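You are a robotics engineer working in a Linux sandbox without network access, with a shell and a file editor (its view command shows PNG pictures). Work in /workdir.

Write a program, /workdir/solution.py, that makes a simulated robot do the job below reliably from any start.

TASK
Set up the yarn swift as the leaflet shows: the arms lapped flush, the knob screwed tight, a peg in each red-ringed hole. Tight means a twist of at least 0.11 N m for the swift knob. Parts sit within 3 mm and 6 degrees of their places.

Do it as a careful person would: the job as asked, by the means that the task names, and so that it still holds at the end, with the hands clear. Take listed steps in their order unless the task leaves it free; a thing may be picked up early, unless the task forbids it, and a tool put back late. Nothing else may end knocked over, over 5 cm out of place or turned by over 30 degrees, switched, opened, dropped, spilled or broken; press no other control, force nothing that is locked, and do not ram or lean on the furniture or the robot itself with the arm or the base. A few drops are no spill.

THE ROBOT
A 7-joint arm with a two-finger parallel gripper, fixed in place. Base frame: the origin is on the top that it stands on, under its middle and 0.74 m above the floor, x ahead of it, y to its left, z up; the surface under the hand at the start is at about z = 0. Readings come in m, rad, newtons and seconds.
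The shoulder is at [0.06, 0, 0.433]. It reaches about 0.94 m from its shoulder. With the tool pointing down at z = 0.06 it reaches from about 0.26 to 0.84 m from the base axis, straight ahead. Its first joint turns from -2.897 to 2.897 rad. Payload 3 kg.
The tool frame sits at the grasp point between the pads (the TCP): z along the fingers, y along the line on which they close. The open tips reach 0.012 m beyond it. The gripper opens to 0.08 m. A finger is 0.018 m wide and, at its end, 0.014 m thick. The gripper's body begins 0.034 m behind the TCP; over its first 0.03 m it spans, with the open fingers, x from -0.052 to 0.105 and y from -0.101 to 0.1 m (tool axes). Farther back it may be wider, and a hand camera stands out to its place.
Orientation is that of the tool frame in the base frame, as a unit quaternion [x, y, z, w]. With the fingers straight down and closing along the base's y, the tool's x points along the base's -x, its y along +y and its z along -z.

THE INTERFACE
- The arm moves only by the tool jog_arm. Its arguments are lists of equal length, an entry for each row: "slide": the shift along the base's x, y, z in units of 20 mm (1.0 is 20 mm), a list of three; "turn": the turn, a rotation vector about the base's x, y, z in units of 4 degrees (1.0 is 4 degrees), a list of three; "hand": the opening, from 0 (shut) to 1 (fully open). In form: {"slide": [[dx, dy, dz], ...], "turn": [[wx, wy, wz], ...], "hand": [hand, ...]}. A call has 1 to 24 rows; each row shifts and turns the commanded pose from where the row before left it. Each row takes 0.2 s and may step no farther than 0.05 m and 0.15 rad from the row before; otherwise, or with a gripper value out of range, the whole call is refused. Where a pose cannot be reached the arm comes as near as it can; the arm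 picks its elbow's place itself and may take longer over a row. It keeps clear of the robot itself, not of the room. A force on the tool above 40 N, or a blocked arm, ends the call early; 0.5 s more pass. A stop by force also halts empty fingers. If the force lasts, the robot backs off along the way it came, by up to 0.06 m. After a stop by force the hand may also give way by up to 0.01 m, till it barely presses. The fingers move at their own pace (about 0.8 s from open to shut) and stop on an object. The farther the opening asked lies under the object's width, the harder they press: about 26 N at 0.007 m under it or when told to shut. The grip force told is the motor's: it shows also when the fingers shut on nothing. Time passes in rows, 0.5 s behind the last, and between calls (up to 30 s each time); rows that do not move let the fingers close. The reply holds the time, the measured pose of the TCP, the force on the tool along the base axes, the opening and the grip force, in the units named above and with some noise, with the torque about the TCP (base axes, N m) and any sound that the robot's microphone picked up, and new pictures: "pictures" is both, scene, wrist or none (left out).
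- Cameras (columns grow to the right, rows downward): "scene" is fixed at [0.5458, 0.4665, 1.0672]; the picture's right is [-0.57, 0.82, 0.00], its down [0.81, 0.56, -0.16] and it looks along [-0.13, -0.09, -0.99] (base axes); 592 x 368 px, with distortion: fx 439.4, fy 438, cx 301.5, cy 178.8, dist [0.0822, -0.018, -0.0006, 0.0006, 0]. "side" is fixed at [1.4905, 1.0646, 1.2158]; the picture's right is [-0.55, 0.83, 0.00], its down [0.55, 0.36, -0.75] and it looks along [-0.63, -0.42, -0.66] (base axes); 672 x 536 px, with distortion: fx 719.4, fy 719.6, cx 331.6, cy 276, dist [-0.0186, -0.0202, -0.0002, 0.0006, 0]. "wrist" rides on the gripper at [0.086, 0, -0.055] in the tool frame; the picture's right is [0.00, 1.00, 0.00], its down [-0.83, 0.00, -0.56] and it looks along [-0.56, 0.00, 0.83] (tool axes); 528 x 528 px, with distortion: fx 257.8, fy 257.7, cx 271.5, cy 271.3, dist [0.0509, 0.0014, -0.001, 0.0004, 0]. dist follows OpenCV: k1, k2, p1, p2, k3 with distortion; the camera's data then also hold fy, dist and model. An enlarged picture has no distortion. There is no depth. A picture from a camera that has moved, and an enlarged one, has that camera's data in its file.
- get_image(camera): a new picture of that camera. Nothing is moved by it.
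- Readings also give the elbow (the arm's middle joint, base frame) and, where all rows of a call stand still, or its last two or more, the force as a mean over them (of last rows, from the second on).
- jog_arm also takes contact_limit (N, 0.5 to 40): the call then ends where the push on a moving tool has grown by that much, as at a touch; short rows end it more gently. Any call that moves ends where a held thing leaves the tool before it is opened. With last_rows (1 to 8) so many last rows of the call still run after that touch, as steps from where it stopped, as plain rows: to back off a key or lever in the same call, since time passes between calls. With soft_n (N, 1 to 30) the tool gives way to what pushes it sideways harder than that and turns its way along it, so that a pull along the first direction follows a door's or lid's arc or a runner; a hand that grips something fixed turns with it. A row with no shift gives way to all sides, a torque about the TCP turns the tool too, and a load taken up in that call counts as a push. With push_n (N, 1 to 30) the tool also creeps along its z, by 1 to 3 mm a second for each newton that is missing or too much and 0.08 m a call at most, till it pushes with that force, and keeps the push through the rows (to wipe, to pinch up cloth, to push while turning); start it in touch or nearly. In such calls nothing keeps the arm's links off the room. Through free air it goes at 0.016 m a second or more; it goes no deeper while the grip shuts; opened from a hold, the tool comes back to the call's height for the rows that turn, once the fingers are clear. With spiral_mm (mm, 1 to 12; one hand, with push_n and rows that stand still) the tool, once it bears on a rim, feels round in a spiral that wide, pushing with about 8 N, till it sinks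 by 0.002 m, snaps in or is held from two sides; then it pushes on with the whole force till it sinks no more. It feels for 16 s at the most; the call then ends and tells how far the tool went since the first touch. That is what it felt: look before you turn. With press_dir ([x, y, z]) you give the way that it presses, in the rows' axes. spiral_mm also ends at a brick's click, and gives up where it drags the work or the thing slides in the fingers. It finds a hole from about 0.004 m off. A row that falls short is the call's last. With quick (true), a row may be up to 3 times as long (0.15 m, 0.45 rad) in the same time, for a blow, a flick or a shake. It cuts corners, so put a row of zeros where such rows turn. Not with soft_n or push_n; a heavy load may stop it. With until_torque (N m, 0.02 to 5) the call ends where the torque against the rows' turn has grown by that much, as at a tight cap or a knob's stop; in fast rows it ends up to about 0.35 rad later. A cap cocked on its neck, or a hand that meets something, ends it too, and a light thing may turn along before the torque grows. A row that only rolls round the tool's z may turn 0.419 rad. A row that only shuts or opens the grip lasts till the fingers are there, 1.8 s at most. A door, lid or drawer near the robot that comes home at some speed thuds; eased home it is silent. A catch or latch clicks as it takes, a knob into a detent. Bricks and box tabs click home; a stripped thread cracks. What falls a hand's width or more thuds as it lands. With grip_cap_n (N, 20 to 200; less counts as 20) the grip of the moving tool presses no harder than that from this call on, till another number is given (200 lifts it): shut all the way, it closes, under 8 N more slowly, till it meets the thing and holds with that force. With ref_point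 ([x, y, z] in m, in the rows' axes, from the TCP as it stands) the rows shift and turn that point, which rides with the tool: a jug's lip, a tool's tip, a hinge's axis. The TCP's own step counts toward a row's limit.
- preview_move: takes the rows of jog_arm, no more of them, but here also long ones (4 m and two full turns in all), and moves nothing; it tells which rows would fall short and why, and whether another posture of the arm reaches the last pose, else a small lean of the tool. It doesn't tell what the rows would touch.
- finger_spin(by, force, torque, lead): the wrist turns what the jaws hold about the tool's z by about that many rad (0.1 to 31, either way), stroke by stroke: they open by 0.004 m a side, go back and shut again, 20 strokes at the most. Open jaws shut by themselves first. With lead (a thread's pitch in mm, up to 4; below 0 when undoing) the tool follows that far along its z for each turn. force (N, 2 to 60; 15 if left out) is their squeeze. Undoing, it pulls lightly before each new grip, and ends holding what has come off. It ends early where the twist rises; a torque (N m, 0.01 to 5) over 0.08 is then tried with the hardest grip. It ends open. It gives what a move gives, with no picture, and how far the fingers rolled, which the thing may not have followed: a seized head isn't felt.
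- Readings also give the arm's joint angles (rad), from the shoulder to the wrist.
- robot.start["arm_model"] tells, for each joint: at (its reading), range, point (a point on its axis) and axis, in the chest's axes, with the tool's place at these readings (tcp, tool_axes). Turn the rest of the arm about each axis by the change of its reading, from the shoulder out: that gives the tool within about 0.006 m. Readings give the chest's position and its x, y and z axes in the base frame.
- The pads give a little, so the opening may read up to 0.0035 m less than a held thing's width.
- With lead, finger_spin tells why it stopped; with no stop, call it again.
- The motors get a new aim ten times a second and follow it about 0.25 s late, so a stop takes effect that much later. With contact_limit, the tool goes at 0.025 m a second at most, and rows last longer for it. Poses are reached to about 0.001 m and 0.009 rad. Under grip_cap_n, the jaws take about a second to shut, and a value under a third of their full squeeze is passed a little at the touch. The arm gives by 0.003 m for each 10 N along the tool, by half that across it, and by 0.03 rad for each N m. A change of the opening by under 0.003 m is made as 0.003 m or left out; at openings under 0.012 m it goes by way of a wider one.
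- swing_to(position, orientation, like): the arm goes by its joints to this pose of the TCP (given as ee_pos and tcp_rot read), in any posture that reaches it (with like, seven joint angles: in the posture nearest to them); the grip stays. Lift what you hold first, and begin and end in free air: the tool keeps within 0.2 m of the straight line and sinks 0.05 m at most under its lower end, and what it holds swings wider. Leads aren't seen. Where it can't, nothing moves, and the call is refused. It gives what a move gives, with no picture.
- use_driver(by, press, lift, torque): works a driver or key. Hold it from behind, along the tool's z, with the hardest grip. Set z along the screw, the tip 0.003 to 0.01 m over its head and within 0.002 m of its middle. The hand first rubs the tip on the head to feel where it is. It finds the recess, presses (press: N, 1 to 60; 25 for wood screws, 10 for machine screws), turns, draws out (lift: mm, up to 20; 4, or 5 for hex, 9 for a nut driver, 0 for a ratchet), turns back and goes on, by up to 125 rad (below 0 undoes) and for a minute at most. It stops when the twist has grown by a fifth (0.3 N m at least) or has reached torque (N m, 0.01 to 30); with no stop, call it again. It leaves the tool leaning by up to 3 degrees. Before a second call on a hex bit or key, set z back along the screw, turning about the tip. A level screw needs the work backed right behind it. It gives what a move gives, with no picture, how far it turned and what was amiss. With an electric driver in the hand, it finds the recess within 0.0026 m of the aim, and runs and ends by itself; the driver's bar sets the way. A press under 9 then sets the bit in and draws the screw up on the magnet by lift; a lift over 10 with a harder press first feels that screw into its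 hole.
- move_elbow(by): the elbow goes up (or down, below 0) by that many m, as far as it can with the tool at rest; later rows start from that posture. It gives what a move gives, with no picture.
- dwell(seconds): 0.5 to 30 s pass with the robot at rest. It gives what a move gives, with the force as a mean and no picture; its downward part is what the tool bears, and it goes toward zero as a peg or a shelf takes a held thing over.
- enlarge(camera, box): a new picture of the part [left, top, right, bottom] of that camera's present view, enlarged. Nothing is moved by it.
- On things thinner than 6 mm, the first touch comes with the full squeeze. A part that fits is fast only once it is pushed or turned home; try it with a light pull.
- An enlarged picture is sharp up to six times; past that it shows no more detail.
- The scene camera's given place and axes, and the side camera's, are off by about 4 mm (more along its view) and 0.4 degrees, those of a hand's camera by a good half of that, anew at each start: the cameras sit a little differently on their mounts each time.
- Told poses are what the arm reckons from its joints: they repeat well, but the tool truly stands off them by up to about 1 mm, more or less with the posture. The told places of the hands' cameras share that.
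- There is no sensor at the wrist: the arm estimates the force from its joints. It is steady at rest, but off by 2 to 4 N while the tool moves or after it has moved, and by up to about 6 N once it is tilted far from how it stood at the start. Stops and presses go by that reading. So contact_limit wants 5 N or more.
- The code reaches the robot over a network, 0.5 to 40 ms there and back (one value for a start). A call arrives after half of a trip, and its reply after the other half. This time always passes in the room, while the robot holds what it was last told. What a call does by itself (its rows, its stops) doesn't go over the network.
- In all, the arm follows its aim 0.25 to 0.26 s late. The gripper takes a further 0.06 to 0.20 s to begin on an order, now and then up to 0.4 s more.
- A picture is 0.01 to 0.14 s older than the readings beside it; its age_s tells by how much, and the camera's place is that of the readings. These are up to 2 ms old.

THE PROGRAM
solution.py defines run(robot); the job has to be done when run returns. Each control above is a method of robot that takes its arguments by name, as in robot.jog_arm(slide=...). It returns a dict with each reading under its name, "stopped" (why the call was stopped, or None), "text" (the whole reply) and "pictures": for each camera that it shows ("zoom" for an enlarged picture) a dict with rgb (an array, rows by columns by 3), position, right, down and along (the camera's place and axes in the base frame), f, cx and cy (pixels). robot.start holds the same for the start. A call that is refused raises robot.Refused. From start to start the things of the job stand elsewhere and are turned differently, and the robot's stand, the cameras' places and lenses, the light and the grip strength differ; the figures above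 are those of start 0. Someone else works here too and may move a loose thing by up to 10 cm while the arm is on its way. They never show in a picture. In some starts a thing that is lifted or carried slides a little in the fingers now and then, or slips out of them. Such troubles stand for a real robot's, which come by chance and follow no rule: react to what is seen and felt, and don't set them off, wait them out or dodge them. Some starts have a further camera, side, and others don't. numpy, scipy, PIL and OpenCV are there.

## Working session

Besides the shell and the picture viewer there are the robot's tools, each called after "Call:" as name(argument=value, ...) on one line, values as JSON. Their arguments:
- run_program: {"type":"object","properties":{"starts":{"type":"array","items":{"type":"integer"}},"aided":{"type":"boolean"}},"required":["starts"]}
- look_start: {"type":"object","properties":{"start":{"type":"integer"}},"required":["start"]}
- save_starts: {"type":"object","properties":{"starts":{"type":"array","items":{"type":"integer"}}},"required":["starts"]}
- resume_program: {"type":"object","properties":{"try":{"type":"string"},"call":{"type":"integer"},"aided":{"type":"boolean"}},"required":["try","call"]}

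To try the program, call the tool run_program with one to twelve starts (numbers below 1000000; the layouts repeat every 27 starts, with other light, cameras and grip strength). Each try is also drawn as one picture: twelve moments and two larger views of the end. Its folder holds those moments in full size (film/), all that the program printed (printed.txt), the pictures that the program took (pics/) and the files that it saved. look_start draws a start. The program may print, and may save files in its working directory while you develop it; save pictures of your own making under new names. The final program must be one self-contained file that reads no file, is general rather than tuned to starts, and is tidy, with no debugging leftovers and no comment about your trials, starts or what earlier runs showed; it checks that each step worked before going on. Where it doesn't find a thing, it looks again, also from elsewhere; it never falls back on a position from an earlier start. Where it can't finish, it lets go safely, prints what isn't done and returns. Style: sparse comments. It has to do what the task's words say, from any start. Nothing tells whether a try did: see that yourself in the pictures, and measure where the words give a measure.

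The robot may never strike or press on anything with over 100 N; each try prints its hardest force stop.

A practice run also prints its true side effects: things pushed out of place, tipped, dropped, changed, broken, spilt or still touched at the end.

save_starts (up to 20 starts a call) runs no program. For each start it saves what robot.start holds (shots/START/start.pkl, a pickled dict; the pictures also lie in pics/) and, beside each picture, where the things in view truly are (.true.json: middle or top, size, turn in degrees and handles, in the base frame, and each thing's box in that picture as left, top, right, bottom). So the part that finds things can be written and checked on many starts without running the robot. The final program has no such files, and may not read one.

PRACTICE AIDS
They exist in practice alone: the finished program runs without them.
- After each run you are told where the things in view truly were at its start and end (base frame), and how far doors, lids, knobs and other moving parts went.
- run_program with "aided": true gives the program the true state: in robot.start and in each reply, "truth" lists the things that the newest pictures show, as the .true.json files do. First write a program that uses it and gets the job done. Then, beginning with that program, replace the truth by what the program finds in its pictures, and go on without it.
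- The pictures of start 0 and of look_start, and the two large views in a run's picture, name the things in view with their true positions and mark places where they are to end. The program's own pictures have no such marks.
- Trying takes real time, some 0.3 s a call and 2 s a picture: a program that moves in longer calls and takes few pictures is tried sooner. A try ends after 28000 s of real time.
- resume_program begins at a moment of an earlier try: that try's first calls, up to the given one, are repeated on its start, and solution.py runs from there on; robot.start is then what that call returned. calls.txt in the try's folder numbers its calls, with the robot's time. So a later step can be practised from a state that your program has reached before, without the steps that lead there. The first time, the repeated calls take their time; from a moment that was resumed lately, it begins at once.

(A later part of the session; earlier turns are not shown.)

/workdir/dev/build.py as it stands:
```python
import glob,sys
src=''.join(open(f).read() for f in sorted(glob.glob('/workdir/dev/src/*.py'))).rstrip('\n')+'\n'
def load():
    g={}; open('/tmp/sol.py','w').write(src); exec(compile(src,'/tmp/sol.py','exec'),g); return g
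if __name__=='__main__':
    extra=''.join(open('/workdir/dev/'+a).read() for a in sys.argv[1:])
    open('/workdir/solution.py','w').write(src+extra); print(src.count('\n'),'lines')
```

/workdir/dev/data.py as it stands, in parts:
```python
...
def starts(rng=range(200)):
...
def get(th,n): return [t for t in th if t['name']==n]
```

```bash
cd /workdir; cat dev/t1.py dev/data.py dev/dims.py; cat dev/lib0.py; ls runs; ls start0/pics
```

```text
import build,time,sys; globals().update(build.load())
from data import *
np.set_printoptions(precision=3,suppress=True,linewidth=170)
def told(d): return Frame(d['position'],Rotation.from_matrix(np.array([d['right'],d['down'],d['along']]).T).as_matrix())
ims=[]
for i,s,th in starts(range(int(sys.argv[1]),int(sys.argv[2]))):
    d=s['pictures']['scene']; v=View(d,told(d),table_tone(chroma(d['rgb']).reshape(-1,3))); ch=Chain(s)
    ball=Rotation.random(80,0).apply(UP)
    for a,b,r in ch.limbs(np.array([s['joint angles']])): v.hide(np.vstack([a+ball*(r+.015),b+ball*(r+.015)]))
    tool=Frame(s['ee_pos'],Rotation.from_quat(s['tcp_rot']).as_matrix())
    for b in HAND_BOXES+finger_boxes(.08): v.hide(tool(block(*b.T)))
    v.hide(block((-0.19, 0.15), (-0.13, 0.21), (0.07, 0.1)))
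    t0=time.time(); mid=np.array([.4,0,0]); out=[]
    L=search(v,LEAFLET_PATTERN,mid,.95,.01); out.append('leaf '+' '.join(f'{a:.2f}' for a,_ in L))
    im=np.uint8(v.rgb[:,:,::-1]*(0.6+.4*v.seen[...,None])).copy()
    def poly(P,c): cv2.polylines(im,[np.int32(v.project(v.hull(P)))],True,c)
    f,q,_=fit([v],LEAFLET,L[0][1],[.02,.02,0,0,0,.1],.025); poly(f(board([-.21,.21],[0,.265])),(0,255,0)); T=get(th,'leaflet')
    out.append(f'q{q:.2f}'+''.join(f" {f.inverse()(t['centre'])[:2]} {wrap(np.degrees(bearing(f.R[:,0]))-t['yaw'],180):.1f}" for t in T[:1]))
    v.hide(f(board([-.21,.21],[0,.265])),2); L=[(0,f)]+search(v,LEAFLET_PATTERN,mid,.95,.01); out.append(f'{L[1][0]:.2f}')
    if L[1][0]>0.25 : poly(L[1][1](board([-.21,.21],[0,.265])),(255,255,0))
    v.hide(L[0][1](board([-.21,.21],[0,.265])),0)
    for n,p,sh,tn in (('foot',FOOT_PATTERN,FOOT,'swift foot'),('ring',RING_PATTERN,RING,'thrust ring'),('knob',KNOB_PATTERN,KNOB,'swift knob'),('arm',ARM_PATTERN,LOWER_ARM,'swift arm'),('rack',RACK_PATTERN,None,'yarn peg')):
        L=search(v,p,mid,.9); T=[np.array(t['centre'])*FLAT for t in get(th,tn)]
        if n=='rack' and T: T=[np.mean(np.unique(np.round(T,2),axis=0),0)]
        out.append(n+' '+' '.join(f'{a:.2f}'+(f'({min(length(f.p-t) for t in T)*1000:.0f})' if T else '') for a,f in L[:3 if n=='arm' else 2]))
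        for a,f in L[:2 if n=='arm' else 1]: poly(f(np.vstack([p for _,p in sh.solids]) if sh else grid(RACK_SLOTS,[0],[.024,.105])),(255,0,255))
    print(i,f'{time.time()-t0:.1f}s',' | '.join(out)); cv2.putText(im,str(i),(5,25),0,.8,(0,255,255),2); ims.append(im)
while len(ims)%3: ims.append(ims[0]*0)
cv2.imwrite('/workdir/view/s.png',np.vstack([np.hstack(ims[k:k+3]) for k in range(0,len(ims),3)]))
import pickle,os,json,numpy as np
def starts(rng=range(200)):
    for i in rng:
        f=f'/workdir/shots/{i}/start.pkl'
        if not os.path.exists(f): continue
        th={}
        for j in (i%27,i%27+27,i%27+54,i):
          for c in ['scene','side','wrist']:
            g=f'/workdir/shots/{j}/pics/000_{c}.true.json'
            if os.path.exists(g):
                for t in json.load(open(g))['things']: th[(t['name'],tuple(t['centre']))]=t
        yield i,pickle.load(open(f,'rb')),list(th.values())
def get(th,n): return [t for t in th if t['name']==n]
import sys,pickle,json,glob
exec(open('/workdir/dev/src/a_head.py').read()); exec(open('/workdir/dev/src/c_view.py').read())
from scipy.optimize import least_squares
from sheet import sheet
np.set_printoptions(precision=4,suppress=True,linewidth=170)
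class Shape:
    def __init__(s,solids,marks=()): s.solids=list(solids); s.marks=list(marks)
S0=pickle.load(open('/workdir/shots/0/start.pkl','rb'))
def told(d): return Frame(d['position'],Rotation.from_matrix(np.array([d['right'],d['down'],d['along']]).T).as_matrix())
TOOL0=Frame(S0['ee_pos'],Rotation.from_matrix(np.array(S0['arm_model']['tool_axes']).T).as_matrix())
MOUNT=TOOL0.inverse()@told(S0['pictures']['wrist'])
TONE=table_tone(chroma(S0['pictures']['wrist']['rgb']).reshape(-1,3))
LOG={r:pickle.load(open(f'/workdir/runs/00{r}_start0/log.pkl','rb')) for r in (4,5,6,7)}
def fingers(w):
    return [np.vstack([block((-.009,.009),(s*w/2,s*(w/2+.014)),(-.008,.012))]) for s in (1,-1)]+[np.vstack([block((-.011,.011),(s*(w/2+.006),s*(w/2+.016)),(-.012,-.008)),block((-.012,.012),(s*(w/2+.006),s*(w/2+.027)),(-.036,-.03))]) for s in (1,-1)]+[block((-.02,.016),(-.1,.1),(-.045,-.034))]
def view(r,k,fix=Frame()):
    t,d,l=LOG[r][k]; tool=Frame(l['ee_pos'],told(d).R@MOUNT.R.T)
    v=View(d,tool@MOUNT@fix,TONE); v.tool=tool; v.tag=f'{r}-{k} {t}'
    for f in fingers(l['opening']): v.hide(tool(f))
    return v
def draw(v,shape,frame,sc=2):
    im=cv2.resize(np.uint8(255*(v.rgb[:,:,::-1]/255)**.7*(0.6+0.4*v.seen[...,None])),None,fx=sc,fy=sc,interpolation=cv2.INTER_CUBIC)
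    for c,P,n in v.outline(shape,frame):
        u=v.project(frame(P)); q,ok=v.edges(u,n,c,3)
        for a,b,o in zip(u,q,ok):
            good=o and length(a-b)<2
            cv2.circle(im,tuple(((a+.5)*sc*16-8).astype(int)),18,(0,255,0) if good else (0,0,255),-1,cv2.LINE_AA,4)
    return im
import numpy as np, cv2, pickle
from scipy.spatial.transform import Rotation as Rot
np.set_printoptions(precision=4, suppress=True, linewidth=160)
def down(yaw, tilt=0., az=0.):
    c,s=np.cos(yaw),np.sin(yaw)
    R=np.array([[-c,-s,0],[-s,c,0],[0,0,-1.]])
    return Rot.from_rotvec(tilt*np.array([np.sin(az),-np.cos(az),0])).as_matrix()@R
CAM_P=np.array([0.086,0,-0.0553]); a_=np.radians(34.25)
CAM_R=np.array([[0,1,0],[-np.cos(a_),0,-np.sin(a_)],[-np.sin(a_),0,np.cos(a_)]]).T
class Bot:
    def __init__(s,robot):
        s.r=robot; s.last=robot.start; s.hand=min(1,robot.start['opening']/0.08); s.log=[]
    @property
    def p(s): return np.array(s.last['ee_pos'])
    @property
    def R(s): return Rot.from_quat(s.last['tcp_rot']).as_matrix()
    def show(s,tag=''):
        l=s.last
        print(tag,'t',l['t'],'p',l['ee_pos'],'q',l['tcp_rot'],'F',l['wrist_force'],'T',l['torque'],'op',l['opening'],l['finger_force'],'stop',l['stopped'])
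        extra=[x for x in l['text'].split('\n') if x.split(':')[0] not in ('t','ee_pos','tcp_rot','wrist_force','torque','opening','finger_force','joint angles','elbow','chest position','chest axes')]
        if extra: print('   ',extra)
    def jog(s,sl,tu=None,**kw):
        sl=np.array(sl,float).reshape(-1,3); tu=np.zeros_like(sl) if tu is None else np.array(tu,float).reshape(-1,3)
        s.last=s.r.jog_arm(slide=(sl/0.02).tolist(),turn=(tu/np.radians(4)).tolist(),hand=[float(s.hand)]*len(sl),**kw)
        return s.last
    def move(s,p,R=None,step=0.04,turn=None,fine=False,**kw):
        d=np.array(p)-s.p
        w=np.zeros(3) if R is None else Rot.from_matrix(R@s.R.T).as_rotvec()
        if turn is not None: w=np.array([0,0,turn])
        n=int(max(1,np.ceil(np.linalg.norm(d)/step),np.ceil(np.linalg.norm(w)/0.13)))
        k=n
        while k>0:
            m=min(k,22); k-=m
            z=[[0,0,0]]*(0 if k else 2)
            s.jog([d/n]*m+z,[w/n]*m+z,**kw)
            if s.last['stopped']: s.show('STOP'); return False
        if fine: s.move(p,R)
        return True
    def goto(s,p,yaw,**kw):
        az=lambda p: np.arctan2(p[1],p[0]-0.06)
        rel=(yaw-az(p)+2.3)%(2*np.pi)-2.3
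        q7=s.last['joint angles'][6]
        y0=np.arctan2(-s.R[0,1],s.R[1,1]); rel0=(y0-az(s.p)+q7+np.pi)%(2*np.pi)-np.pi-q7
        s.move(p,turn=(az(p)+rel)-(az(s.p)+rel0))
        s.move(p,down(yaw),**kw)
    def grip(s,w,**kw):
        s.hand=w/0.08; s.jog([[0,0,0]]*6,**kw)
    def cam(s):
        return s.p+s.R@CAM_P, s.R@CAM_R
    def pic(s,cam,tag=''):
        r=s.r.get_image(camera=cam); s.log.append((tag,r['pictures'][cam],{k:v for k,v in s.last.items() if k!='pictures'})); return r
    def zoom(s,P,rad,tag='',cam='wrist'):
        if cam=='wrist':
            c,R=s.cam(); f,cx,cy=257.8,271.5,271.3; W,H=528,528; k1=0.0509
        else:
            d=s.r.start['pictures'][cam]; c=d['position']; R=np.array([d['right'],d['down'],d['along']]).T; f,cx,cy=d['f'],d['cx'],d['cy']; H,W=d['rgb'].shape[:2]; k1=d['dist'][0]
        v=R.T@(np.array(P)-c); x=v[:2]/v[2]; x=x*(1+k1*x@x); u=x*f+[cx,cy]; h=max(44,f*rad/v[2])
        box=[int(max(0,u[0]-h)),int(max(0,u[1]-h)),int(min(W,u[0]+h)),int(min(H,u[1]+h))]
        r=s.r.enlarge(camera=cam,box=box); s.log.append((tag,r['pictures']['zoom'],{k:v for k,v in s.last.items() if k!='pictures'})); return r
    def save(s): pickle.dump(s.log,open('log.pkl','wb'))
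def truth(st,name): 
    return [t for t in st['truth'] if t['name']==name]
003_start0
004_start0
005_start0
006_start0
007_start0
008_start0
009_start0
010_start0
011_start4
012_start25
012_start4
000_scene.json
000_scene.png
000_side.json
000_side.png
000_wrist.json
000_wrist.png
```

View /workdir/start0/pics/000_scene.png

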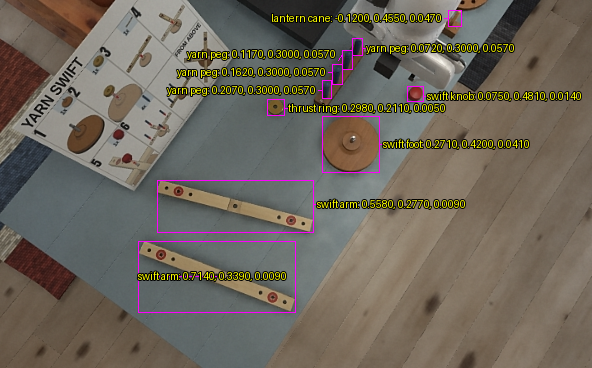

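View /workdir/start0/pics/000_side.png

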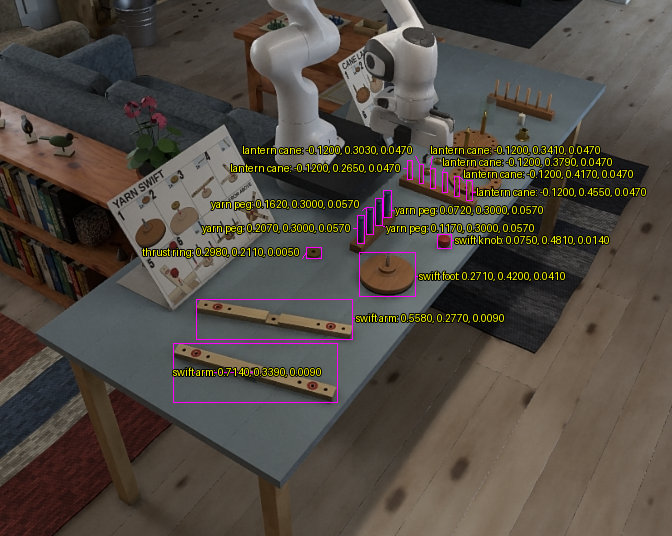

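```bash
cd /workdir/dev; python3 t1.py 0 15 | cut -c1-220; cat e7.py e8.py; cat d2.py | head -80
```

```text
0 1.3s leaf 0.71 0.45 0.43 0.36 | q0.80 [-0.003  0.096] 0.1 | 0.13 | foot 1.00(1) 0.26(800) | ring 1.00(2) 0.08(179) | knob 0.58(9) 0.43(924) | arm 0.99(2) 0.95(2) 0.19(274) | rack 0.73(4) 0.50(48)
1 1.3s leaf 0.67 0.46 0.43 0.33 | q0.65 [-0.     0.104] -0.1 | 0.14 | foot 1.00(9) 0.38(701) | ring 0.97(3) 0.44(724) | knob 1.00(7) 0.25(764) | arm 1.00(7) 0.88(8) 0.23(271) | rack 0.89(1) 0.41(45)
2 1.3s leaf 0.87 0.53 0.48 0.36 | q0.81 [-0.005  0.102] 0.4 | 0.14 | foot 0.98(1) 0.33(1035) | ring 0.97(5) 0.47(645) | knob 1.00(6) 0.48(777) | arm 0.97(7) 0.96(5) 0.27(274) | rack 0.08(532) 0.08(946)
3 1.3s leaf 0.61 0.49 0.41 0.40 | q0.85 [0.001 0.116] -0.3 | 0.19 | foot 0.84(12) 0.38(639) | ring 0.98(9) 0.38(837) | knob 1.00(8) 0.30(821) | arm 0.86(13) 0.51(9) 0.12(218) | rack 0.92(12) 0.44(48)
4 1.3s leaf 0.71 0.43 0.43 0.38 | q0.80 [0.009 0.09 ] -0.1 | 0.12 | foot 1.00(9) 0.39(771) | ring 0.99(9) 0.08(447) | knob 1.00(11) 0.42(627) | arm 1.00(11) 1.00(10) 0.31(272) | rack 0.88(9) 0.61(41)
5 1.3s leaf 0.52 0.36 0.33 0.28 | q0.83 | 0.12 | foot 1.00 0.40 | ring 1.00 0.08 | knob 1.00 0.28 | arm 0.99 0.99 0.21 | rack 0.98 0.44
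6 1.3s leaf 0.53 0.37 0.36 0.36 | q0.78 [0.007 0.091] -0.5 | 0.11 | foot 1.00(8) 0.37(406) | ring 1.00(4) 0.08(485) | knob 1.00(5) 0.52(557) | arm 1.00(8) 0.99(8) 0.20(334) | rack 0.88(7) 0.58(41)
8 1.2s leaf 0.87 0.53 0.46 0.42 | q0.71 [0.013 0.091] -0.0 | 0.17 | foot 1.00(15) 0.26(26) | ring 0.97(15) 0.08(168) | knob 0.94(11) 0.43(918) | arm 1.00(12) 1.00(12) 0.30(275) | rack 0.95(13) 0.49(53)
9 1.3s leaf 0.84 0.63 0.51 0.37 | q0.65 | 0.14 | foot 1.00 0.27 | ring 0.98 0.47 | knob 1.00 0.16 | arm 0.92 0.89 0.27 | rack 0.74 0.34
10 1.3s leaf 0.58 0.44 0.43 0.41 | q0.82 | 0.22 | foot 1.00 0.32 | ring 1.00 0.08 | knob 1.00 0.10 | arm 0.99 0.95 0.26 | rack 0.94 0.44
11 1.3s leaf 0.65 0.38 0.36 0.35 | q0.97 [-0.002  0.103] 0.4 | 0.11 | foot 1.00(8) 0.50(1043) | ring 0.97(6) 0.08(934) | knob 1.00(8) 0.46(725) | arm 0.89(9) 0.58(9) 0.18(41) | rack 0.87(8) 0.41(51)
12 1.2s leaf 0.59 0.41 0.41 0.38 | q0.91 [0.001 0.086] 0.8 | 0.17 | foot 1.00(7) 0.51(815) | ring 0.92(5) 0.07(439) | knob 1.00(11) 0.31(805) | arm 0.98(6) 0.97(5) 0.28(283) | rack 0.98(9) 0.43(49)
13 1.2s leaf 0.52 0.37 0.34 0.32 | q0.95 [0.004 0.095] -0.2 | 0.11 | foot 1.00(6) 0.41(563) | ring 1.00(8) 0.08(170) | knob 1.00(6) 0.13(708) | arm 1.00(7) 0.99(7) 0.20(270) | rack 1.00(6) 0.44(42)
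14 1.3s leaf 0.57 0.55 0.42 0.39 | q0.52 [-0.066  0.092] -0.3 | 0.15 | foot 0.46(16) 0.28(785) | ring 1.00(13) 0.08(167) | knob 1.00(13) 0.27(761) | arm 0.79(11) 0.50(10) 0.13(800) | rack 0.98(11) 0.43(53)
def tr(b):
    r=b.r.get_image(camera='scene'); print([ (t['name'][-4:],t['centre'],t['yaw'],t['tilt']) for t in r['truth'] if 'arm' in t['name']])
def run(robot):
    b=Bot(robot); Z=np.array([0,0,1.]); U=lambda y:np.array([np.cos(y),np.sin(y),0]); S=np.array([0.06,0,0.433])
    def wd(p,R):
        z=R[:,2]; q=p-0.207*z; e=q-S; e-=z*(e@z); e/=np.linalg.norm(e); W=q-0.088*e; return round(np.linalg.norm(W-S),3), round(np.hypot(*(W-S)[:2]),3)
    def pv(p,R):
        w=Rot.from_matrix(R@b.R.T).as_rotvec(); r=robot.preview_move(slide=[((p-b.p)/0.02).tolist()],turn=[(w/np.radians(4)).tolist()],hand=[1]); return r['text'][:150]
    az=np.radians(23.5)
    b.goto(S*[1,0,0]+U(az)*0.5+Z*0.3,az+np.pi)
    for tilt,z,rs in ((0,0.014,(0.75,0.76,0.77,0.78)),(0.6,0.02,(0.82,0.83,0.84,0.85)),(0,0.02,(0.23,0.21,0.19,0.17)),(0,0.08,(0.21,0.19,0.17)),(0,0.2,(0.25,0.23,0.21,0.19)),(-0.3,0.02,(0.19,0.17,0.15))):
        for r in rs:
            p=S*[1,0,0]+U(az)*r+Z*z; R=down(az+np.pi,tilt,az); print(tilt,z,r,wd(p,R),pv(p,R))
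    A=np.array([0.82,0.33,0]); n=np.radians(7)
    for t in robot.get_image(camera='scene')['truth']:
        if t['name']=='swift arm' and t['tilt']>90: A=np.array(t['centre'])*[1,1,0]
    R=down(n+np.pi,0.55,n); b.grip(0.0)
    edge=R@[-0.009,0,0.012]
    c=A-U(n)*0.004+Z*0.018
    b.move(c-edge+Z*0.12-U(n)*0.05,R); b.show('hover'); b.pic('wrist','w')
    b.move(c-edge+Z*0.02,R,fine=True); b.show('near'); print(b.last['joint angles'],wd(b.p,b.R)); b.pic('wrist','w'); b.pic('side','s')
    b.jog([[0,0,-0.003]]*9,contact_limit=5); b.show('touch')
    b.jog([[0,0,0]]*3); b.show('rest')
    b.jog([list(-U(n)*0.008)]*8,push_n=5,press_dir=[0,0,-1]); b.show('drag'); tr(b); b.pic('wrist','w')
    b.move(b.p+Z*0.1); tr(b)
    b.save()
def tr(b,c='wrist'):
    r=b.r.get_image(camera=c); print([ (t['name'][-4:],t['centre'],t['yaw'],t['tilt']) for t in r['truth'] if 'arm' in t['name'] or 'peg' in t['name']])
def run(robot):
    b=Bot(robot); Z=np.array([0,0,1.]); U=lambda y:np.array([np.cos(y),np.sin(y),0]); S=np.array([0.06,0,0.433])
    def J(t): print(t,b.p,b.last['joint angles'],b.last['elbow'],b.last.get('mean force'),[l[:100] for l in b.last['text'].split('\n') if 'reach' in l or 'allow' in l])
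    if b.p[0]<0.3:
        az=np.radians(23.5)
        b.goto(S*[1,0,0]+U(az)*0.5+Z*0.3,az+np.pi)
        A=np.array([0.818,0.332,0]); n=np.radians(7)
        R=down(n+np.pi,0.55,n); b.grip(0.0)
        edge=R@[-0.009,0,0.012]
        c=A-U(n)*0.004+Z*0.018
        b.move(c-edge+Z*0.12-U(n)*0.05,R)
        b.move(c-edge+Z*0.01,R,fine=True); J('near')
        b.jog([[0,0,-0.003]]*6,contact_limit=5); J('touch')
        b.jog([[0,0,-0.0015]]+[[0,0,0]]*3); J('press')
        for k in range(4):
            b.jog([list(-U(n)*0.005)]*3+[[0,0,0]]*2); J('drag'); tr(b)
        b.pic('wrist','w')
        b.move(b.p+Z*0.1); tr(b)
    else:
        P=np.array([0.23,0.12,0])
        for t in robot.start['truth']:
            if t['name']=='yarn peg' and t['centre'][0]<0.24: P=np.array(t['centre'])*[1,1,0]
        az=np.arctan2(P[1],P[0]-0.06); y=np.radians(135)
        b.goto(P+U(az)*0.12+Z*0.2,y); J('out'); b.grip(0.032)
        b.move(P+U(az)*0.06+Z*0.135); J('in')
        b.move(P+Z*0.125); J('over'); b.pic('side','s')
        b.move(P+Z*0.078,fine=True); J('at'); b.grip(0); b.pic('side','s')
        b.move(P+Z*0.10); J('up'); tr(b)
        b.move(P+Z*0.19+U(az)*0.1); J('away')
        b.goto([0.45,-0.1,0.2],0.5); J('far'); b.pic('side','s')
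        b.last=robot.move_elbow(by=0.3); J('elbow')
    b.save()
from dims import *
def pic9(n,ee,op,fix=Frame()):
    f=glob.glob(f'/workdir/runs/009_start0/pics/{n}_*.png')[0]; d=json.load(open(f[:-4]+'.json')); d['rgb']=cv2.imread(f)[:,:,::-1]
    c=told(d); tool=c@MOUNT.inverse(); tool.p=tool.p+OFFS(tool)
    v=View(d,tool@MOUNT,TONE); v.tool=tool; v.tag=str(n)
    for f in fingers(op): v.hide(tool(f))
    return v
A=[];B=[]
for r in LOG:
    for t,d,l in LOG[r]:
        if abs(np.array(d['position'])-l['ee_pos']).max()<0.15:
            tool=told(d)@MOUNT.inverse(); A.append(np.hstack([np.eye(3),tool.R])); B.append(np.array(l['ee_pos'])-tool.p)
sol=np.linalg.lstsq(np.vstack(A),np.concatenate(B),rcond=None)[0]; print('offs',sol,np.std(np.vstack(A)@sol-np.concatenate(B)))
OFFS=lambda tool: sol[:3]+tool.R@sol[3:]
D=dict(fr1=.07,fz1=.010,fr2=.07,fz2=.019,fr3=.066,fz3=.022,
 rr=.02,rc=.001,rh=.0058,
 kr0=.011,kz1=.005,kr1=.011,kz2=.008,kr2=.017,kz3=.023,kr3=.017,kz4=.026,kr4=.016,kr5=.0135,kz5=.0275,
 aw=.015,ah=.0056,an=.0155,ar=.012,ap=.0043,az=.018,
 pt=.0042,pc=.001,pr=.008,pz=.015,pz2=.076,pr2=.008,ph1=.088,phr1=.009,ph2=.092,phr2=.0085,ph3=.0955,phr3=.0055,ph0=.083,phr0=.007)
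def shapes(d):
    g=type('o',(),d)
    foot=Shape([('dark wood',lathe((g.fr1,g.fz1),(g.fr2,g.fz2),(g.fr3,g.fz3))),('dark wood',lathe((.022,.03),(.022,.04)))])
    ring=Shape([('brass',lathe((g.rr-g.rc,0),(g.rr,g.rc),(g.rr,.009-g.rc),(g.rr-g.rc,.009)))],[(None,lathe((g.rh,.009)))])
    knob=Shape([('red',lathe((g.kr1,g.kz1),(g.kr2,g.kz2),(g.kr3,g.kz3),(g.kr4,g.kz4),(g.kr5,g.kz5))),('red',lathe((g.kr0,0),(g.kr0,.008)))])
    def arm(up):
        w=(-g.aw,g.aw)
        return Shape([('wood',block((-.19,-g.an),w,(0,.018),.01)),('wood',block((g.an,.19),w,(0,.018),.01)),('wood',block((-g.an,g.an),w,(0,.009) if up else (.009,.018)))],
            [('red',lathe((g.ar,g.az),at=x)) for x in (-.14,.14)]+[(None,lathe((g.ah,.009 if up else .018)))]+[(None,lathe((g.ap,.018),at=x)) for x in (-.17,-.11,.11,.17)])
    peg=Shape([('blue',lathe((g.pr,g.pz),(g.pr2,g.pz2))),('blue',lathe((g.phr0,g.ph0),(g.phr1,g.ph1),(g.phr2,g.ph2),(g.phr3,g.ph3),(0,.096))),('blue',lathe((g.pt-g.pc,0),(g.pt,g.pc),(g.pt,.015)))])
    pegs=Shape(peg.solids[:2])
    return dict(foot=foot,ring=ring,knob=knob,low=arm(1),top=arm(0),peg=peg,pegs=pegs)
T=[.01,.01,0,0,0,0]; TA=[.01,.01,0,0,0,.05]
groups=[('foot',[view(4,k) for k in (1,4,7,10,13)]+[view(5,k) for k in (0,2)],upright([.2714,.4196,0]),T),
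 ('ring',[view(4,25),view(5,4),view(5,5)],upright([.298,.211,0]),T),
 ('ring',[view(5,9)],upright([.2714,.4196,.04]),T),
 ('knob',[view(4,23),view(7,0),view(7,1)],upright([.075,.481,0]),T),
 ('low',[view(4,k) for k in (26,27,28,29)],upright([.558,.277,0],np.radians(110)),TA),
 ('top',[view(4,k) for k in (26,29)],upright([.714,.339,0],np.radians(105)),TA),
 ('pegs',[view(4,24),view(4,20),pic9(127,0,.036)],upright([.207,.3,.009]),T)]
v=[pic9(n,0,.0154) for n in (133,)]; v[0].seen[:175]=0; groups.append(('peg',v,upright(v[0].tool.p-UP*.069),[.002,.001,.002,.01,.02,0]))
v=[pic9(141,0,.0154)]; groups.append(('peg',v,upright(v[0].tool.p-UP*.069),[.002,.001,.002,.01,.02,0]))
v=[view(7,3),]; groups.append(('knob',v,upright(v[0].tool.p-UP*.02),[.002,.002,.002,.01,.01,0]))
th=json.load(open('/workdir/shots/0/pics/000_scene.true.json'))['things']; ya=[np.radians(t['yaw']) for t in th if t['name']=='swift arm']; print(ya)
groups[4]=groups[4][:2]+(upright([.558,.277,0],ya[0]),TA); groups[5]=groups[5][:2]+(upright([.714,.339,0],ya[1]),TA)
names=list(D); x=np.zeros(6+len(names)+6*len(groups)); x[:6]=[-.0005,-.0023,-.0015,-.003,.002,.005]
sig=np.r_[[.003]*3,[.005]*3,[.0015]*len(names),np.concatenate([g[3] for g in groups])]
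for n in ('rr','aw','kr2','kr3','phr1'): sig[6+names.index(n)]=.0002
free=np.flatnonzero(sig)
for g in groups:
    for v in g[1]: v.base=v.camera
def setup(x):
    fix=Frame(x[:3],turn(x[3:6])); S=shapes({n:D[n]+x[6+k] for k,n in enumerate(names)}); out=[]
    for j,g in enumerate(groups):
        y=x[6+len(names)+6*j:][:6]
        for v in g[1]: v.camera=v.base@fix; out.append((v,S[g[0]],Frame(g[2].p+y[:3],turn(y[3:])@g[2].R)))
    return out
def sd(v,P,q):
    h=v.project(v.hull(P))
    if len(h)<3: return np.full(len(q),1e3)
    e=np.roll(h,-1,0)-h; n=e[:,::-1]*[1,-1]/length(e)[:,None]
    return (q@n.T-(h*n).sum(1)).max(1)
for span in (.003,.002,.002,.0015,.001,.001,.0007,.0005,.0004):
    obs=[]
    for v,s,f in setup(x):
        o=[]
        for c,P,n in v.outline(s,f):
            z=v.f[0]/np.median(v.depth(f(P))); u=v.project(f(P)); q,ok=v.edges(u,n,c,max(2,span*z))
            k=np.argmin([abs(sd(v,f(p),u)).mean() for _,p in s.solids+s.marks]); o.append((k,q[ok],np.hypot(.35,1e-4*z)))
        obs.append(o)
    def res(y,split=False):
        xx=x.copy(); xx[free]=y*sig[free]
        r=[np.concatenate([sd(v,f((s.solids+s.marks)[k][1]),q)/b for k,q,b in o]) for (v,s,f),o in zip(setup(xx),obs)]
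        return r if split else np.concatenate(r)
    y=x[free]/sig[free]
    for it in range(2):
        r=res(y); J=np.column_stack([(res(y+e)-r)/2e-3 for e in np.eye(len(y))*2e-3]); w=.25/(1+(r/max(1.5,1.5*np.median(abs(r))))**2)**2
        y=y-np.linalg.solve(J.T*w@J+np.eye(len(y)),J.T@(w*r)+y)
    x[free]=y*sig[free]; print(span,np.median(abs(res(y))),x[:6])
print({n:float(round(D[n]+x[6+k],5)) for k,n in enumerate(names)})
for (v,s,f),r in zip(setup(x),res(y,True)): print(v.tag,f.p,Rotation.from_matrix(f.R).as_rotvec(),round(np.median(abs(r)),2),round(np.median(r),2),len(r))
```

View /workdir/view/s.png

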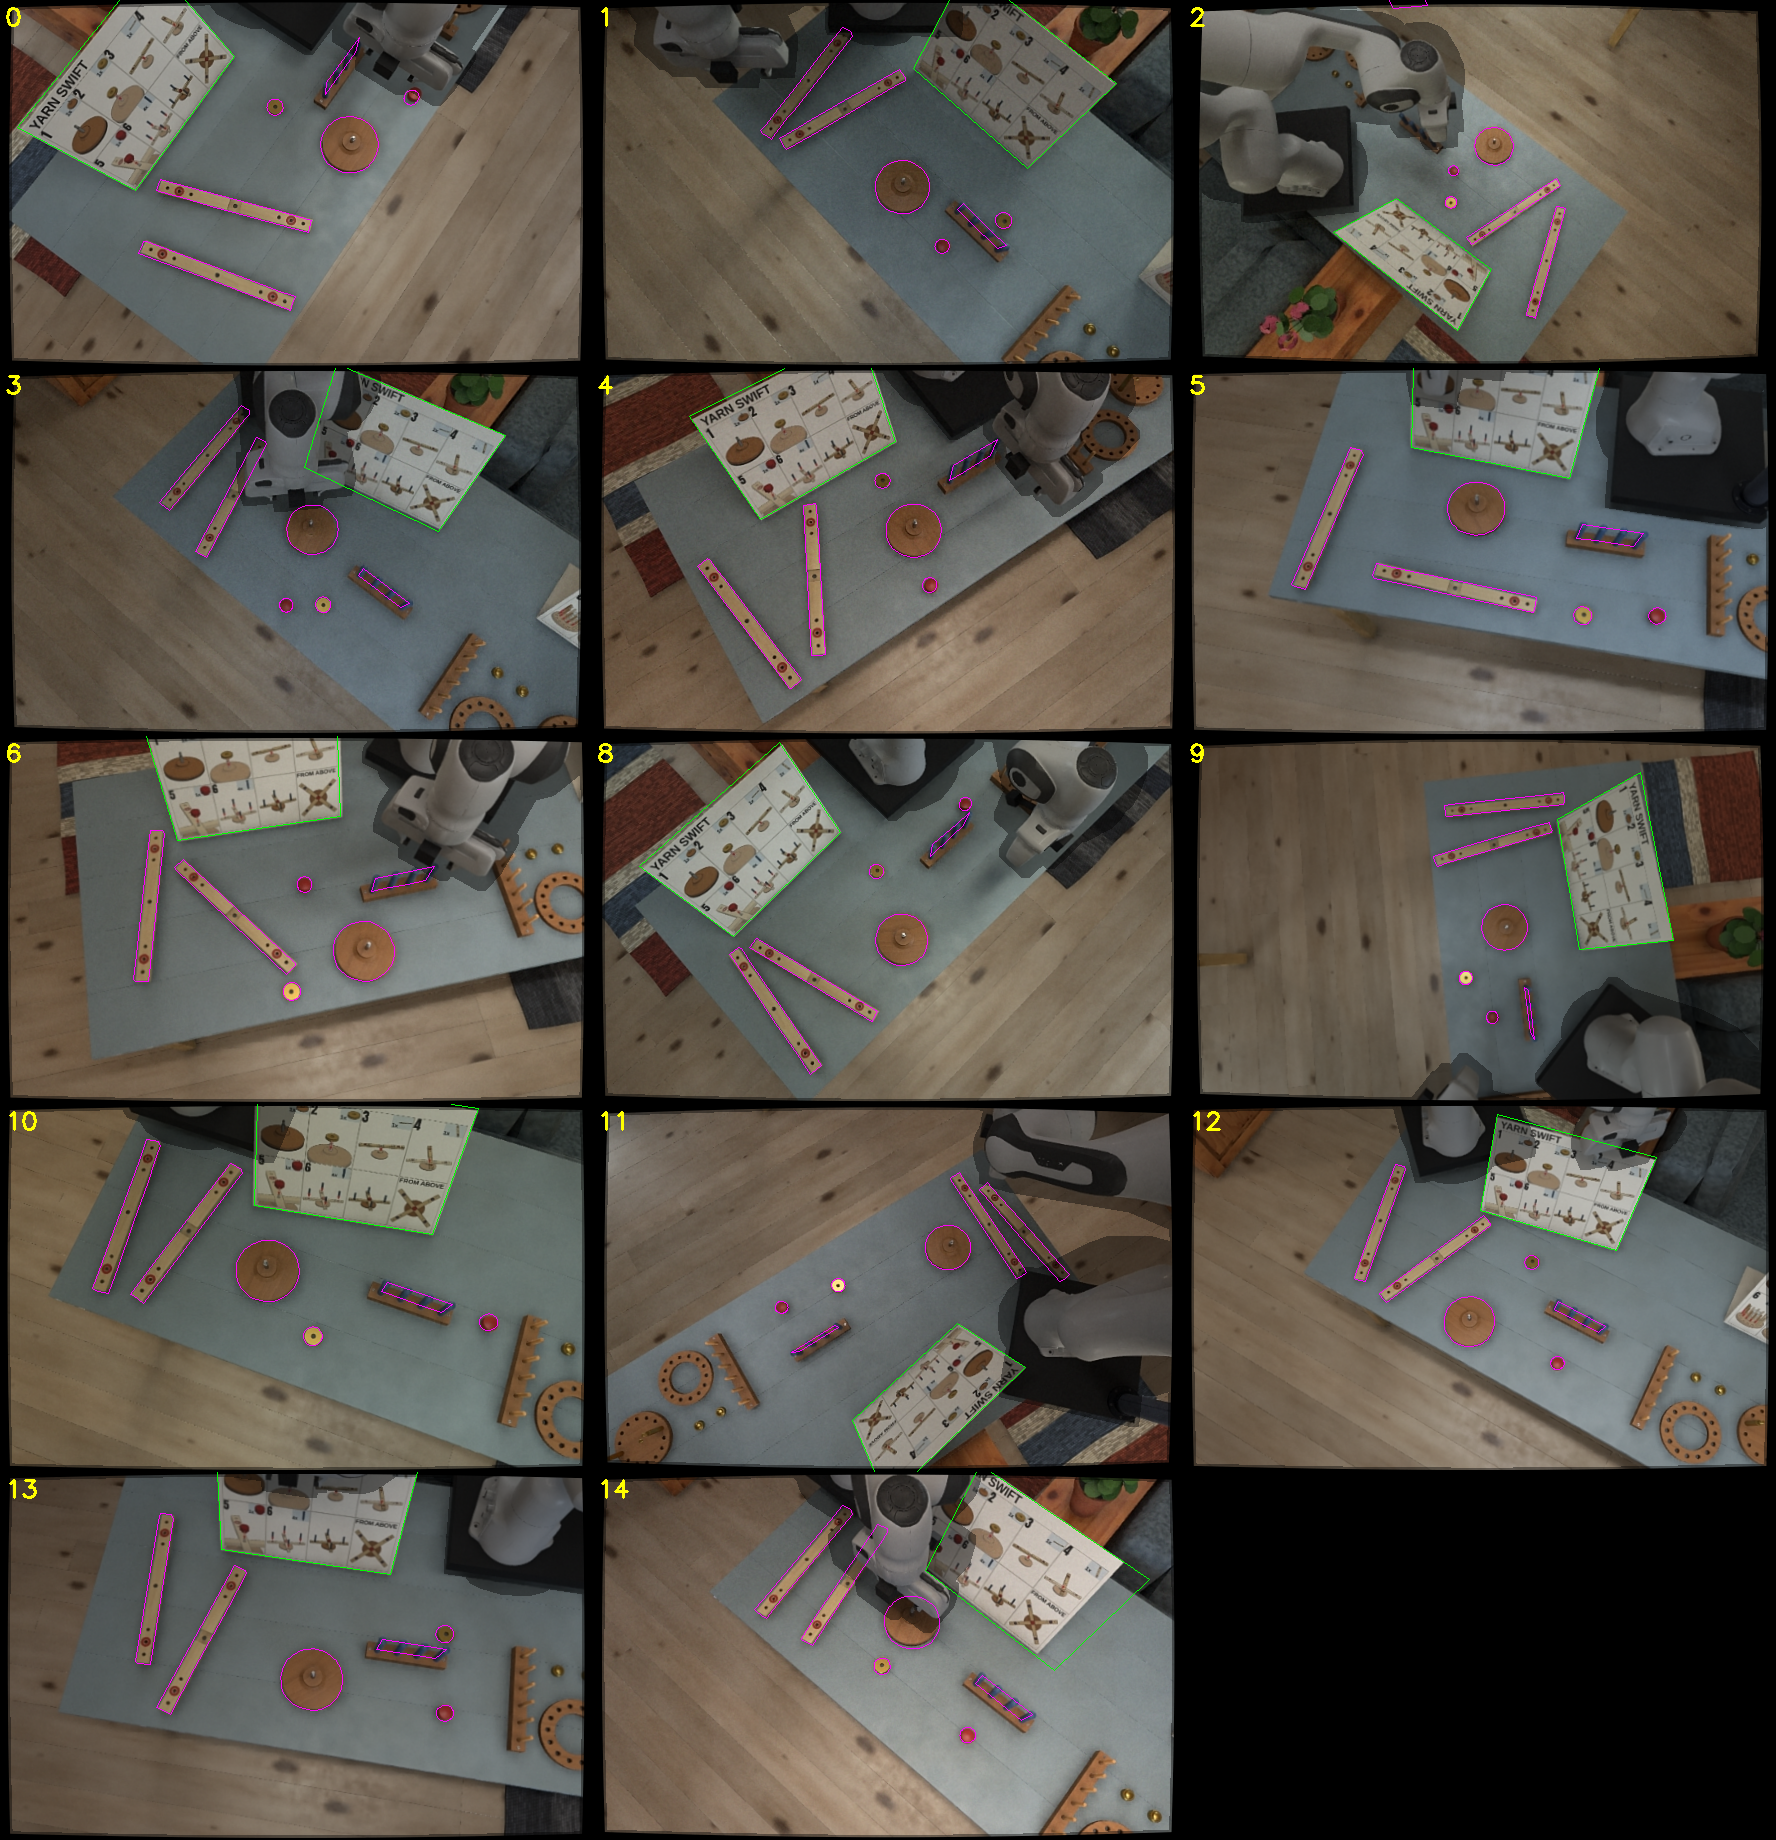

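```bash
cd /workdir/dev; cat > t5.py <<'E'
from data import *
import numpy as np
for i,s,th in starts(range(0,35)):
    if 27<=i<34: continue
    f=lambda t:(f"{np.hypot(t['centre'][0]-.06,t['centre'][1]):.2f}@{np.degrees(np.arctan2(t['centre'][1],t['centre'][0]-.06)):.0f}")
    print(i,' '.join(n.split()[-1]+':'+','.join(f(t) for t in get(th,n)[:4]) for n in ('swift foot','thrust ring','swift knob','swift arm','yarn peg','leaflet') if get(th,n)), 'ee',np.round(s['ee_pos'],2))
print(s['arm_model']); print({k:v for k,v in s.items() if k not in('pictures','text','arm_model')})
print(set(t['name'] for i,s,th in starts() for t in th))
E
python3 t5.py; cat ../runs/009_start0/printed.txt | cut -c1-250 | head -70
```

```text
0 foot:0.47@63 ring:0.32@42 knob:0.48@88 arm:0.57@29,0.74@27 peg:0.33@64,0.32@71,0.31@79,0.30@88 leaflet:0.40@-7 ee [0.18 0.41 0.32]
1 foot:0.51@8 ring:0.68@29 knob:0.68@15 arm:0.30@-17,0.28@-43 peg:0.61@20,0.65@22,0.69@23,0.73@24 leaflet:0.40@54 ee [ 0.42 -0.24  0.35]
2 foot:0.59@4 ring:0.44@-20 knob:0.43@-5 arm:0.66@-18,0.81@-28 peg:0.38@10,0.35@16,0.33@23,0.32@30 leaflet:0.45@-47 ee [0.49 0.07 0.3 ]
3 foot:0.42@3 ring:0.64@3 knob:0.63@-6,0.63@-6 arm:0.35@-31,0.30@-57 peg:0.59@13,0.63@16,0.67@17,0.71@19 leaflet:0.37@45,0.37@45 ee [ 0.49 -0.02  0.26]
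4 foot:0.47@50 ring:0.35@34 knob:0.61@55 arm:0.65@29,0.83@24,0.66@30 peg:0.33@64,0.32@71,0.31@79,0.30@88 leaflet:0.40@3 ee [0.18 0.45 0.29]
5  ee [0.54 0.13 0.35]
6 foot:0.52@14 ring:0.68@3 knob:0.45@-10 arm:0.62@-17,0.77@-28 peg:0.38@10,0.35@16,0.33@23,0.32@30 leaflet:0.44@-47 ee [0.42 0.14 0.31]
8 foot:0.48@-43 ring:0.29@-56 knob:0.21@23 arm:0.63@-65,0.74@-70 peg:0.26@-24,0.25@-14,0.24@-4,0.24@7 leaflet:0.46@-100 ee [0.49 0.01 0.26]
9  ee [0.36 0.33 0.33]
10  ee [0.03 0.43 0.35]
11 foot:0.35@-30 ring:0.61@1 knob:0.76@9 arm:0.29@-73,0.34@-54 peg:0.59@13,0.63@16,0.67@17,0.71@19 leaflet:0.39@45 ee [ 0.33 -0.34  0.34]
12 foot:0.55@-11 ring:0.43@16 knob:0.72@8 arm:0.36@-24,0.32@-59 peg:0.59@13,0.63@16,0.67@17,0.71@19 leaflet:0.35@45 ee [0.34 0.35 0.3 ]
13 foot:0.55@-46 ring:0.24@-24 knob:0.42@-13 arm:0.73@-64,0.82@-75 peg:0.39@-42,0.36@-36,0.33@-30,0.31@-23 leaflet:0.46@-91 ee [ 0.13 -0.49  0.32]
14 foot:0.42@60 ring:0.52@48 knob:0.74@62 arm:0.29@36,0.26@9 peg:0.64@68,0.68@69,0.72@71,0.77@72 leaflet:0.46@93 ee [0.32 0.37 0.27]
15 foot:0.49@47 ring:0.46@67 knob:0.39@82 arm:0.68@31,0.79@20 peg:0.33@64,0.32@71,0.31@79,0.30@88 ee [0.02 0.39 0.31]
16 foot:0.48@-10 ring:0.46@11 knob:0.31@-3 arm:0.72@-18,0.81@-28 peg:0.38@10,0.35@16,0.33@23,0.32@30 leaflet:0.45@-45 ee [0.47 0.03 0.34]
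17  ee [ 0.42 -0.24  0.32]
18 foot:0.54@45 ring:0.38@31 knob:0.44@63 arm:0.70@29,0.80@19 peg:0.33@64,0.32@71,0.31@79,0.30@88 leaflet:0.38@-0 ee [0.39 0.29 0.27]
19 foot:0.65@-8 ring:0.55@5 knob:0.43@-3 arm:0.71@-26,0.83@-23 peg:0.38@10,0.35@16,0.33@23,0.32@30 ee [0.38 0.3  0.3 ]
20 foot:0.48@28 ring:0.60@43 knob:0.80@59 arm:0.39@52,0.26@-5 peg:0.62@62,0.66@64,0.70@65,0.74@67 ee [0.48 0.03 0.29]
21 foot:0.41@-9 ring:0.38@30 knob:0.22@-8 arm:0.62@-18,0.78@-28 peg:0.31@12,0.28@20,0.27@29,0.26@38 ee [0.47 0.15 0.35]
22 foot:0.37@42 ring:0.52@32 knob:0.51@51 arm:0.67@28,0.78@21 peg:0.33@64,0.32@71,0.31@79,0.30@88 leaflet:0.38@-3 ee [0.51 0.24 0.31]
23 foot:0.49@69 ring:0.46@46 knob:0.84@59 arm:0.30@37,0.27@-4 peg:0.64@68,0.68@69,0.72@71,0.77@72 ee [0.43 0.23 0.35]
24 foot:0.40@-57 ring:0.73@-36 knob:0.80@-34 arm:0.31@-81,0.35@-102 peg:0.61@-29,0.65@-27,0.69@-26,0.73@-24 leaflet:0.33@-5 ee [ 0.49 -0.    0.35]
25 foot:0.38@-21 ring:0.54@-1 knob:0.36@46 arm:0.65@-25,0.80@-28 peg:0.27@6,0.24@15,0.22@25,0.21@37 ee [0.49 0.28 0.3 ]
26 foot:0.52@43 ring:0.68@41 knob:0.67@52 arm:0.35@25,0.26@3 peg:0.62@62,0.66@64,0.70@65,0.74@67 leaflet:0.45@80 ee [0.04 0.53 0.31]
34 foot:0.53@24 ring:0.40@94 knob:0.42@42 arm:0.64@44,0.81@20 peg:0.33@64,0.32@71,0.31@79,0.30@88 ee [0.11 0.43 0.27]
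{'at': [1.35298, -0.04782, 0.09791, 2.62114, 0.00855, 0.5681, 1.44321], 'range': [[-2.86234, 2.86234], [-1.72788, 1.72788], [-2.86234, 2.86234], [0.10472, 3.03687], [-2.86234, 2.86234], [-0.57596, 3.12414], [-3.64774, 2.07694]], 'point': [[0.06, 0.0, 0.0], [0.06, 0.0, 0.0], [0.0567, -0.0148, 0.3157], [0.0666, 0.0671, 0.3196], [0.1009, 0.3411, 0.0403], [0.1009, 0.3411, 0.0403], [0.1121, 0.4284, -0.0667]], 'axis': [[0.0, 0.0, 1.0], [-0.9764, 0.2161, 0.0], [-0.0103, -0.0467, 0.9989], [-0.9928, 0.1196, -0.0047], [0.0683, 0.5337, -0.8429], [-0.9919, 0.1268, -0.0001], [0.0001, 0.0001, -1.0]], 'slides': [False, False, False, False, False, False, False], 'tcp': [0.1121, 0.4284, -0.1667], 'tool_axes': [[-1.0, -0.0005, -0.0001], [-0.0005, 1.0, 0.0001], [0.0001, 0.0001, -1.0]]}
{'stopped': None, 't': 0.0, 'ee_pos': [0.1118, 0.4284, 0.2663], 'tcp_rot': [0.0, 1.0, 0.0, 0.0], 'wrist_force': [0.0, 0.0, 0.0], 'torque': [0.0, 0.0, 0.0], 'opening': 0.0801, 'finger_force': 0.0, 'joint angles': [1.353, -0.047, 0.098, 2.621, 0.009, 0.567, 1.443], 'elbow': [0.067, 0.0671, 0.7529], 'chest position': [0.0, -0.0001, 0.4331], 'chest axes': [[1.0, 0.0004, 0.0], [-0.0004, 1.0, 0.0], [0.0, 0.0, 1.0]]}
{'leaflet', 'lantern ring', 'knurled nut', 'potted geranium', 'yarn peg', 'swift foot', 'swift knob', 'thrust ring', 'swift arm', 'lantern cane'}
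[0.918, 0.225, 0.173, 2.496, -0.099, 0.433, -0.325]
elbow t 275.6 p [0.2712, 0.4197, 0.1997] q [-0.682, 0.731, -0.002, -0.002] F [1.2, 0.0, -0.9] T [0.08, 0.19, -0.11] op 0.0507 0.1 stop None
    ['out of reach, approached as far as the arm can: row 1']
[0.918, 0.225, 0.173, 2.496, -0.099, 0.433, -0.325]
peg grip t 288.4 p [0.2073, 0.2998, 0.0781] q [1.0, 0.001, 0.004, 0.001] F [1.4, -1.6, -1.3] T [0.11, 0.16, -0.23] op 0.0154 25.6 stop None
    ['mean force: [1.47, -1.36, -1.32]', "joints allow a turn about the tool's z of: [5.236, -2.793]"]
up t 290.8 p [0.2068, 0.2999, 0.1997] q [1.0, 0.001, 0.003, 0.001] F [0.2, -0.1, -0.9] T [-0.01, 0.15, -0.06] op 0.0154 26.1 stop None
    ['mean force: [0.29, -0.17, -0.61]', "joints allow a turn about the tool's z of: [4.712, -1.571]"]
lower t 300.7 p [0.4096, 0.4436, 0.1144] q [1.0, 0.001, 0.001, 0.002] F [0.8, -0.8, 2.8] T [0.07, 0.11, -0.11] op 0.0154 25.9 stop stopped in row 9: the force on the tool changed by as much as was asked; the commanded pose now lies on the row's line,
    ["joints allow a turn about the tool's z of: [5.061, -2.094]", "stopped in row 9: the force on the tool changed by as much as was asked; the commanded pose now lies on the row's line, as far along as the tool got"]
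[('foot', [0.271, 0.42, 0.041], -177.0, 0), (' arm', [0.271, 0.42, 0.059], 10.0, 3), (' arm', [0.271, 0.42, 0.059], -80.0, 177), (' peg', [0.409, 0.444, 0.093], -180.0, 0), (' peg', [0.162, 0.3, 0.057], -180.0, 0), ('knob', [0.271, 0.42, 0.082], -80.
push t 302.1 p [0.4096, 0.4421, 0.1138] q [1.0, 0.001, 0.001, 0.001] F [0.7, -1.2, 3.1] T [0.22, 0.15, -0.16] op 0.0154 25.8 stop None
    ['mean force: [1.04, -0.96, 3.1]', "joints allow a turn about the tool's z of: [5.061, -2.094]"]
[('foot', [0.271, 0.42, 0.041], -177.0, 0), (' arm', [0.271, 0.42, 0.059], 9.0, 4), (' arm', [0.271, 0.42, 0.059], -81.0, 176), (' peg', [0.409, 0.443, 0.093], 180.0, 0), (' peg', [0.162, 0.3, 0.057], -180.0, 0), ('knob', [0.271, 0.42, 0.082], -80.0,
push t 303.6 p [0.4096, 0.4421, 0.1138] q [1.0, 0.001, 0.001, 0.001] F [0.9, -1.1, 3.3] T [0.21, 0.18, -0.15] op 0.0154 25.8 stop None
    ['mean force: [0.88, -1.13, 3.22]', "joints allow a turn about the tool's z of: [5.061, -2.094]"]
[('foot', [0.271, 0.42, 0.041], -177.0, 0), (' arm', [0.271, 0.42, 0.059], 9.0, 4), (' arm', [0.271, 0.42, 0.059], -81.0, 176), (' peg', [0.409, 0.443, 0.093], 180.0, 0), (' peg', [0.162, 0.3, 0.057], -180.0, 0), ('knob', [0.271, 0.42, 0.082], -80.0,
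push t 305.0 p [0.4096, 0.4423, 0.1134] q [1.0, 0.001, 0.001, 0.001] F [0.8, -1.1, 4.3] T [0.18, 0.15, -0.08] op 0.0154 26.0 stop None
    ['mean force: [0.82, -1.14, 4.36]', "joints allow a turn about the tool's z of: [5.061, -2.094]"]
[('foot', [0.271, 0.42, 0.041], -177.0, 0), (' arm', [0.271, 0.42, 0.059], 9.0, 4), (' arm', [0.271, 0.42, 0.059], -81.0, 176), (' peg', [0.41, 0.443, 0.092], 180.0, 0), (' peg', [0.162, 0.3, 0.057], -180.0, 0), ('knob', [0.271, 0.42, 0.082], -80.0, 
push t 306.4 p [0.4096, 0.4425, 0.1132] q [1.0, 0.001, 0.001, 0.001] F [0.8, -1.1, 5.2] T [0.2, 0.17, -0.07] op 0.0154 26.3 stop None
    ['mean force: [0.7, -1.14, 5.17]', "joints allow a turn about the tool's z of: [5.061, -2.094]"]
[('foot', [0.271, 0.42, 0.041], -177.0, 0), (' arm', [0.271, 0.42, 0.059], 9.0, 4), (' arm', [0.271, 0.42, 0.059], -81.0, 176), (' peg', [0.41, 0.443, 0.092], 180.0, 0), (' peg', [0.162, 0.3, 0.057], -180.0, 0), ('knob', [0.271, 0.42, 0.082], -80.0, 
Traceback (most recent call last):
  File "solution.py", line 82, in run
    b.grip(0.036); b.move(H+Z*0.2); b.zoom(H+Z*0.1,0.06,'pegdone'); b.zoom(H+Z*0.1,0.06,'pegdone','side'); tr(b)
                                                                    ~~~~~~^^^^^^^^^^^^^^^^^^^^^^^^^^^^^^^
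  File "solution.py", line 56, in zoom
    d=s.r.start['pictures'][cam]; c=d['position']; R=np.array([d['right'],d['down'],d['along']]).T; f,cx,cy=d['f'],d['cx'],d['cy']; H,W=d['rgb'].shape[:2]; k1=d['dist'][0]
      ~~~~~~~~~~~~~~~~~~~~~^^^^^
KeyError: 'side'
```

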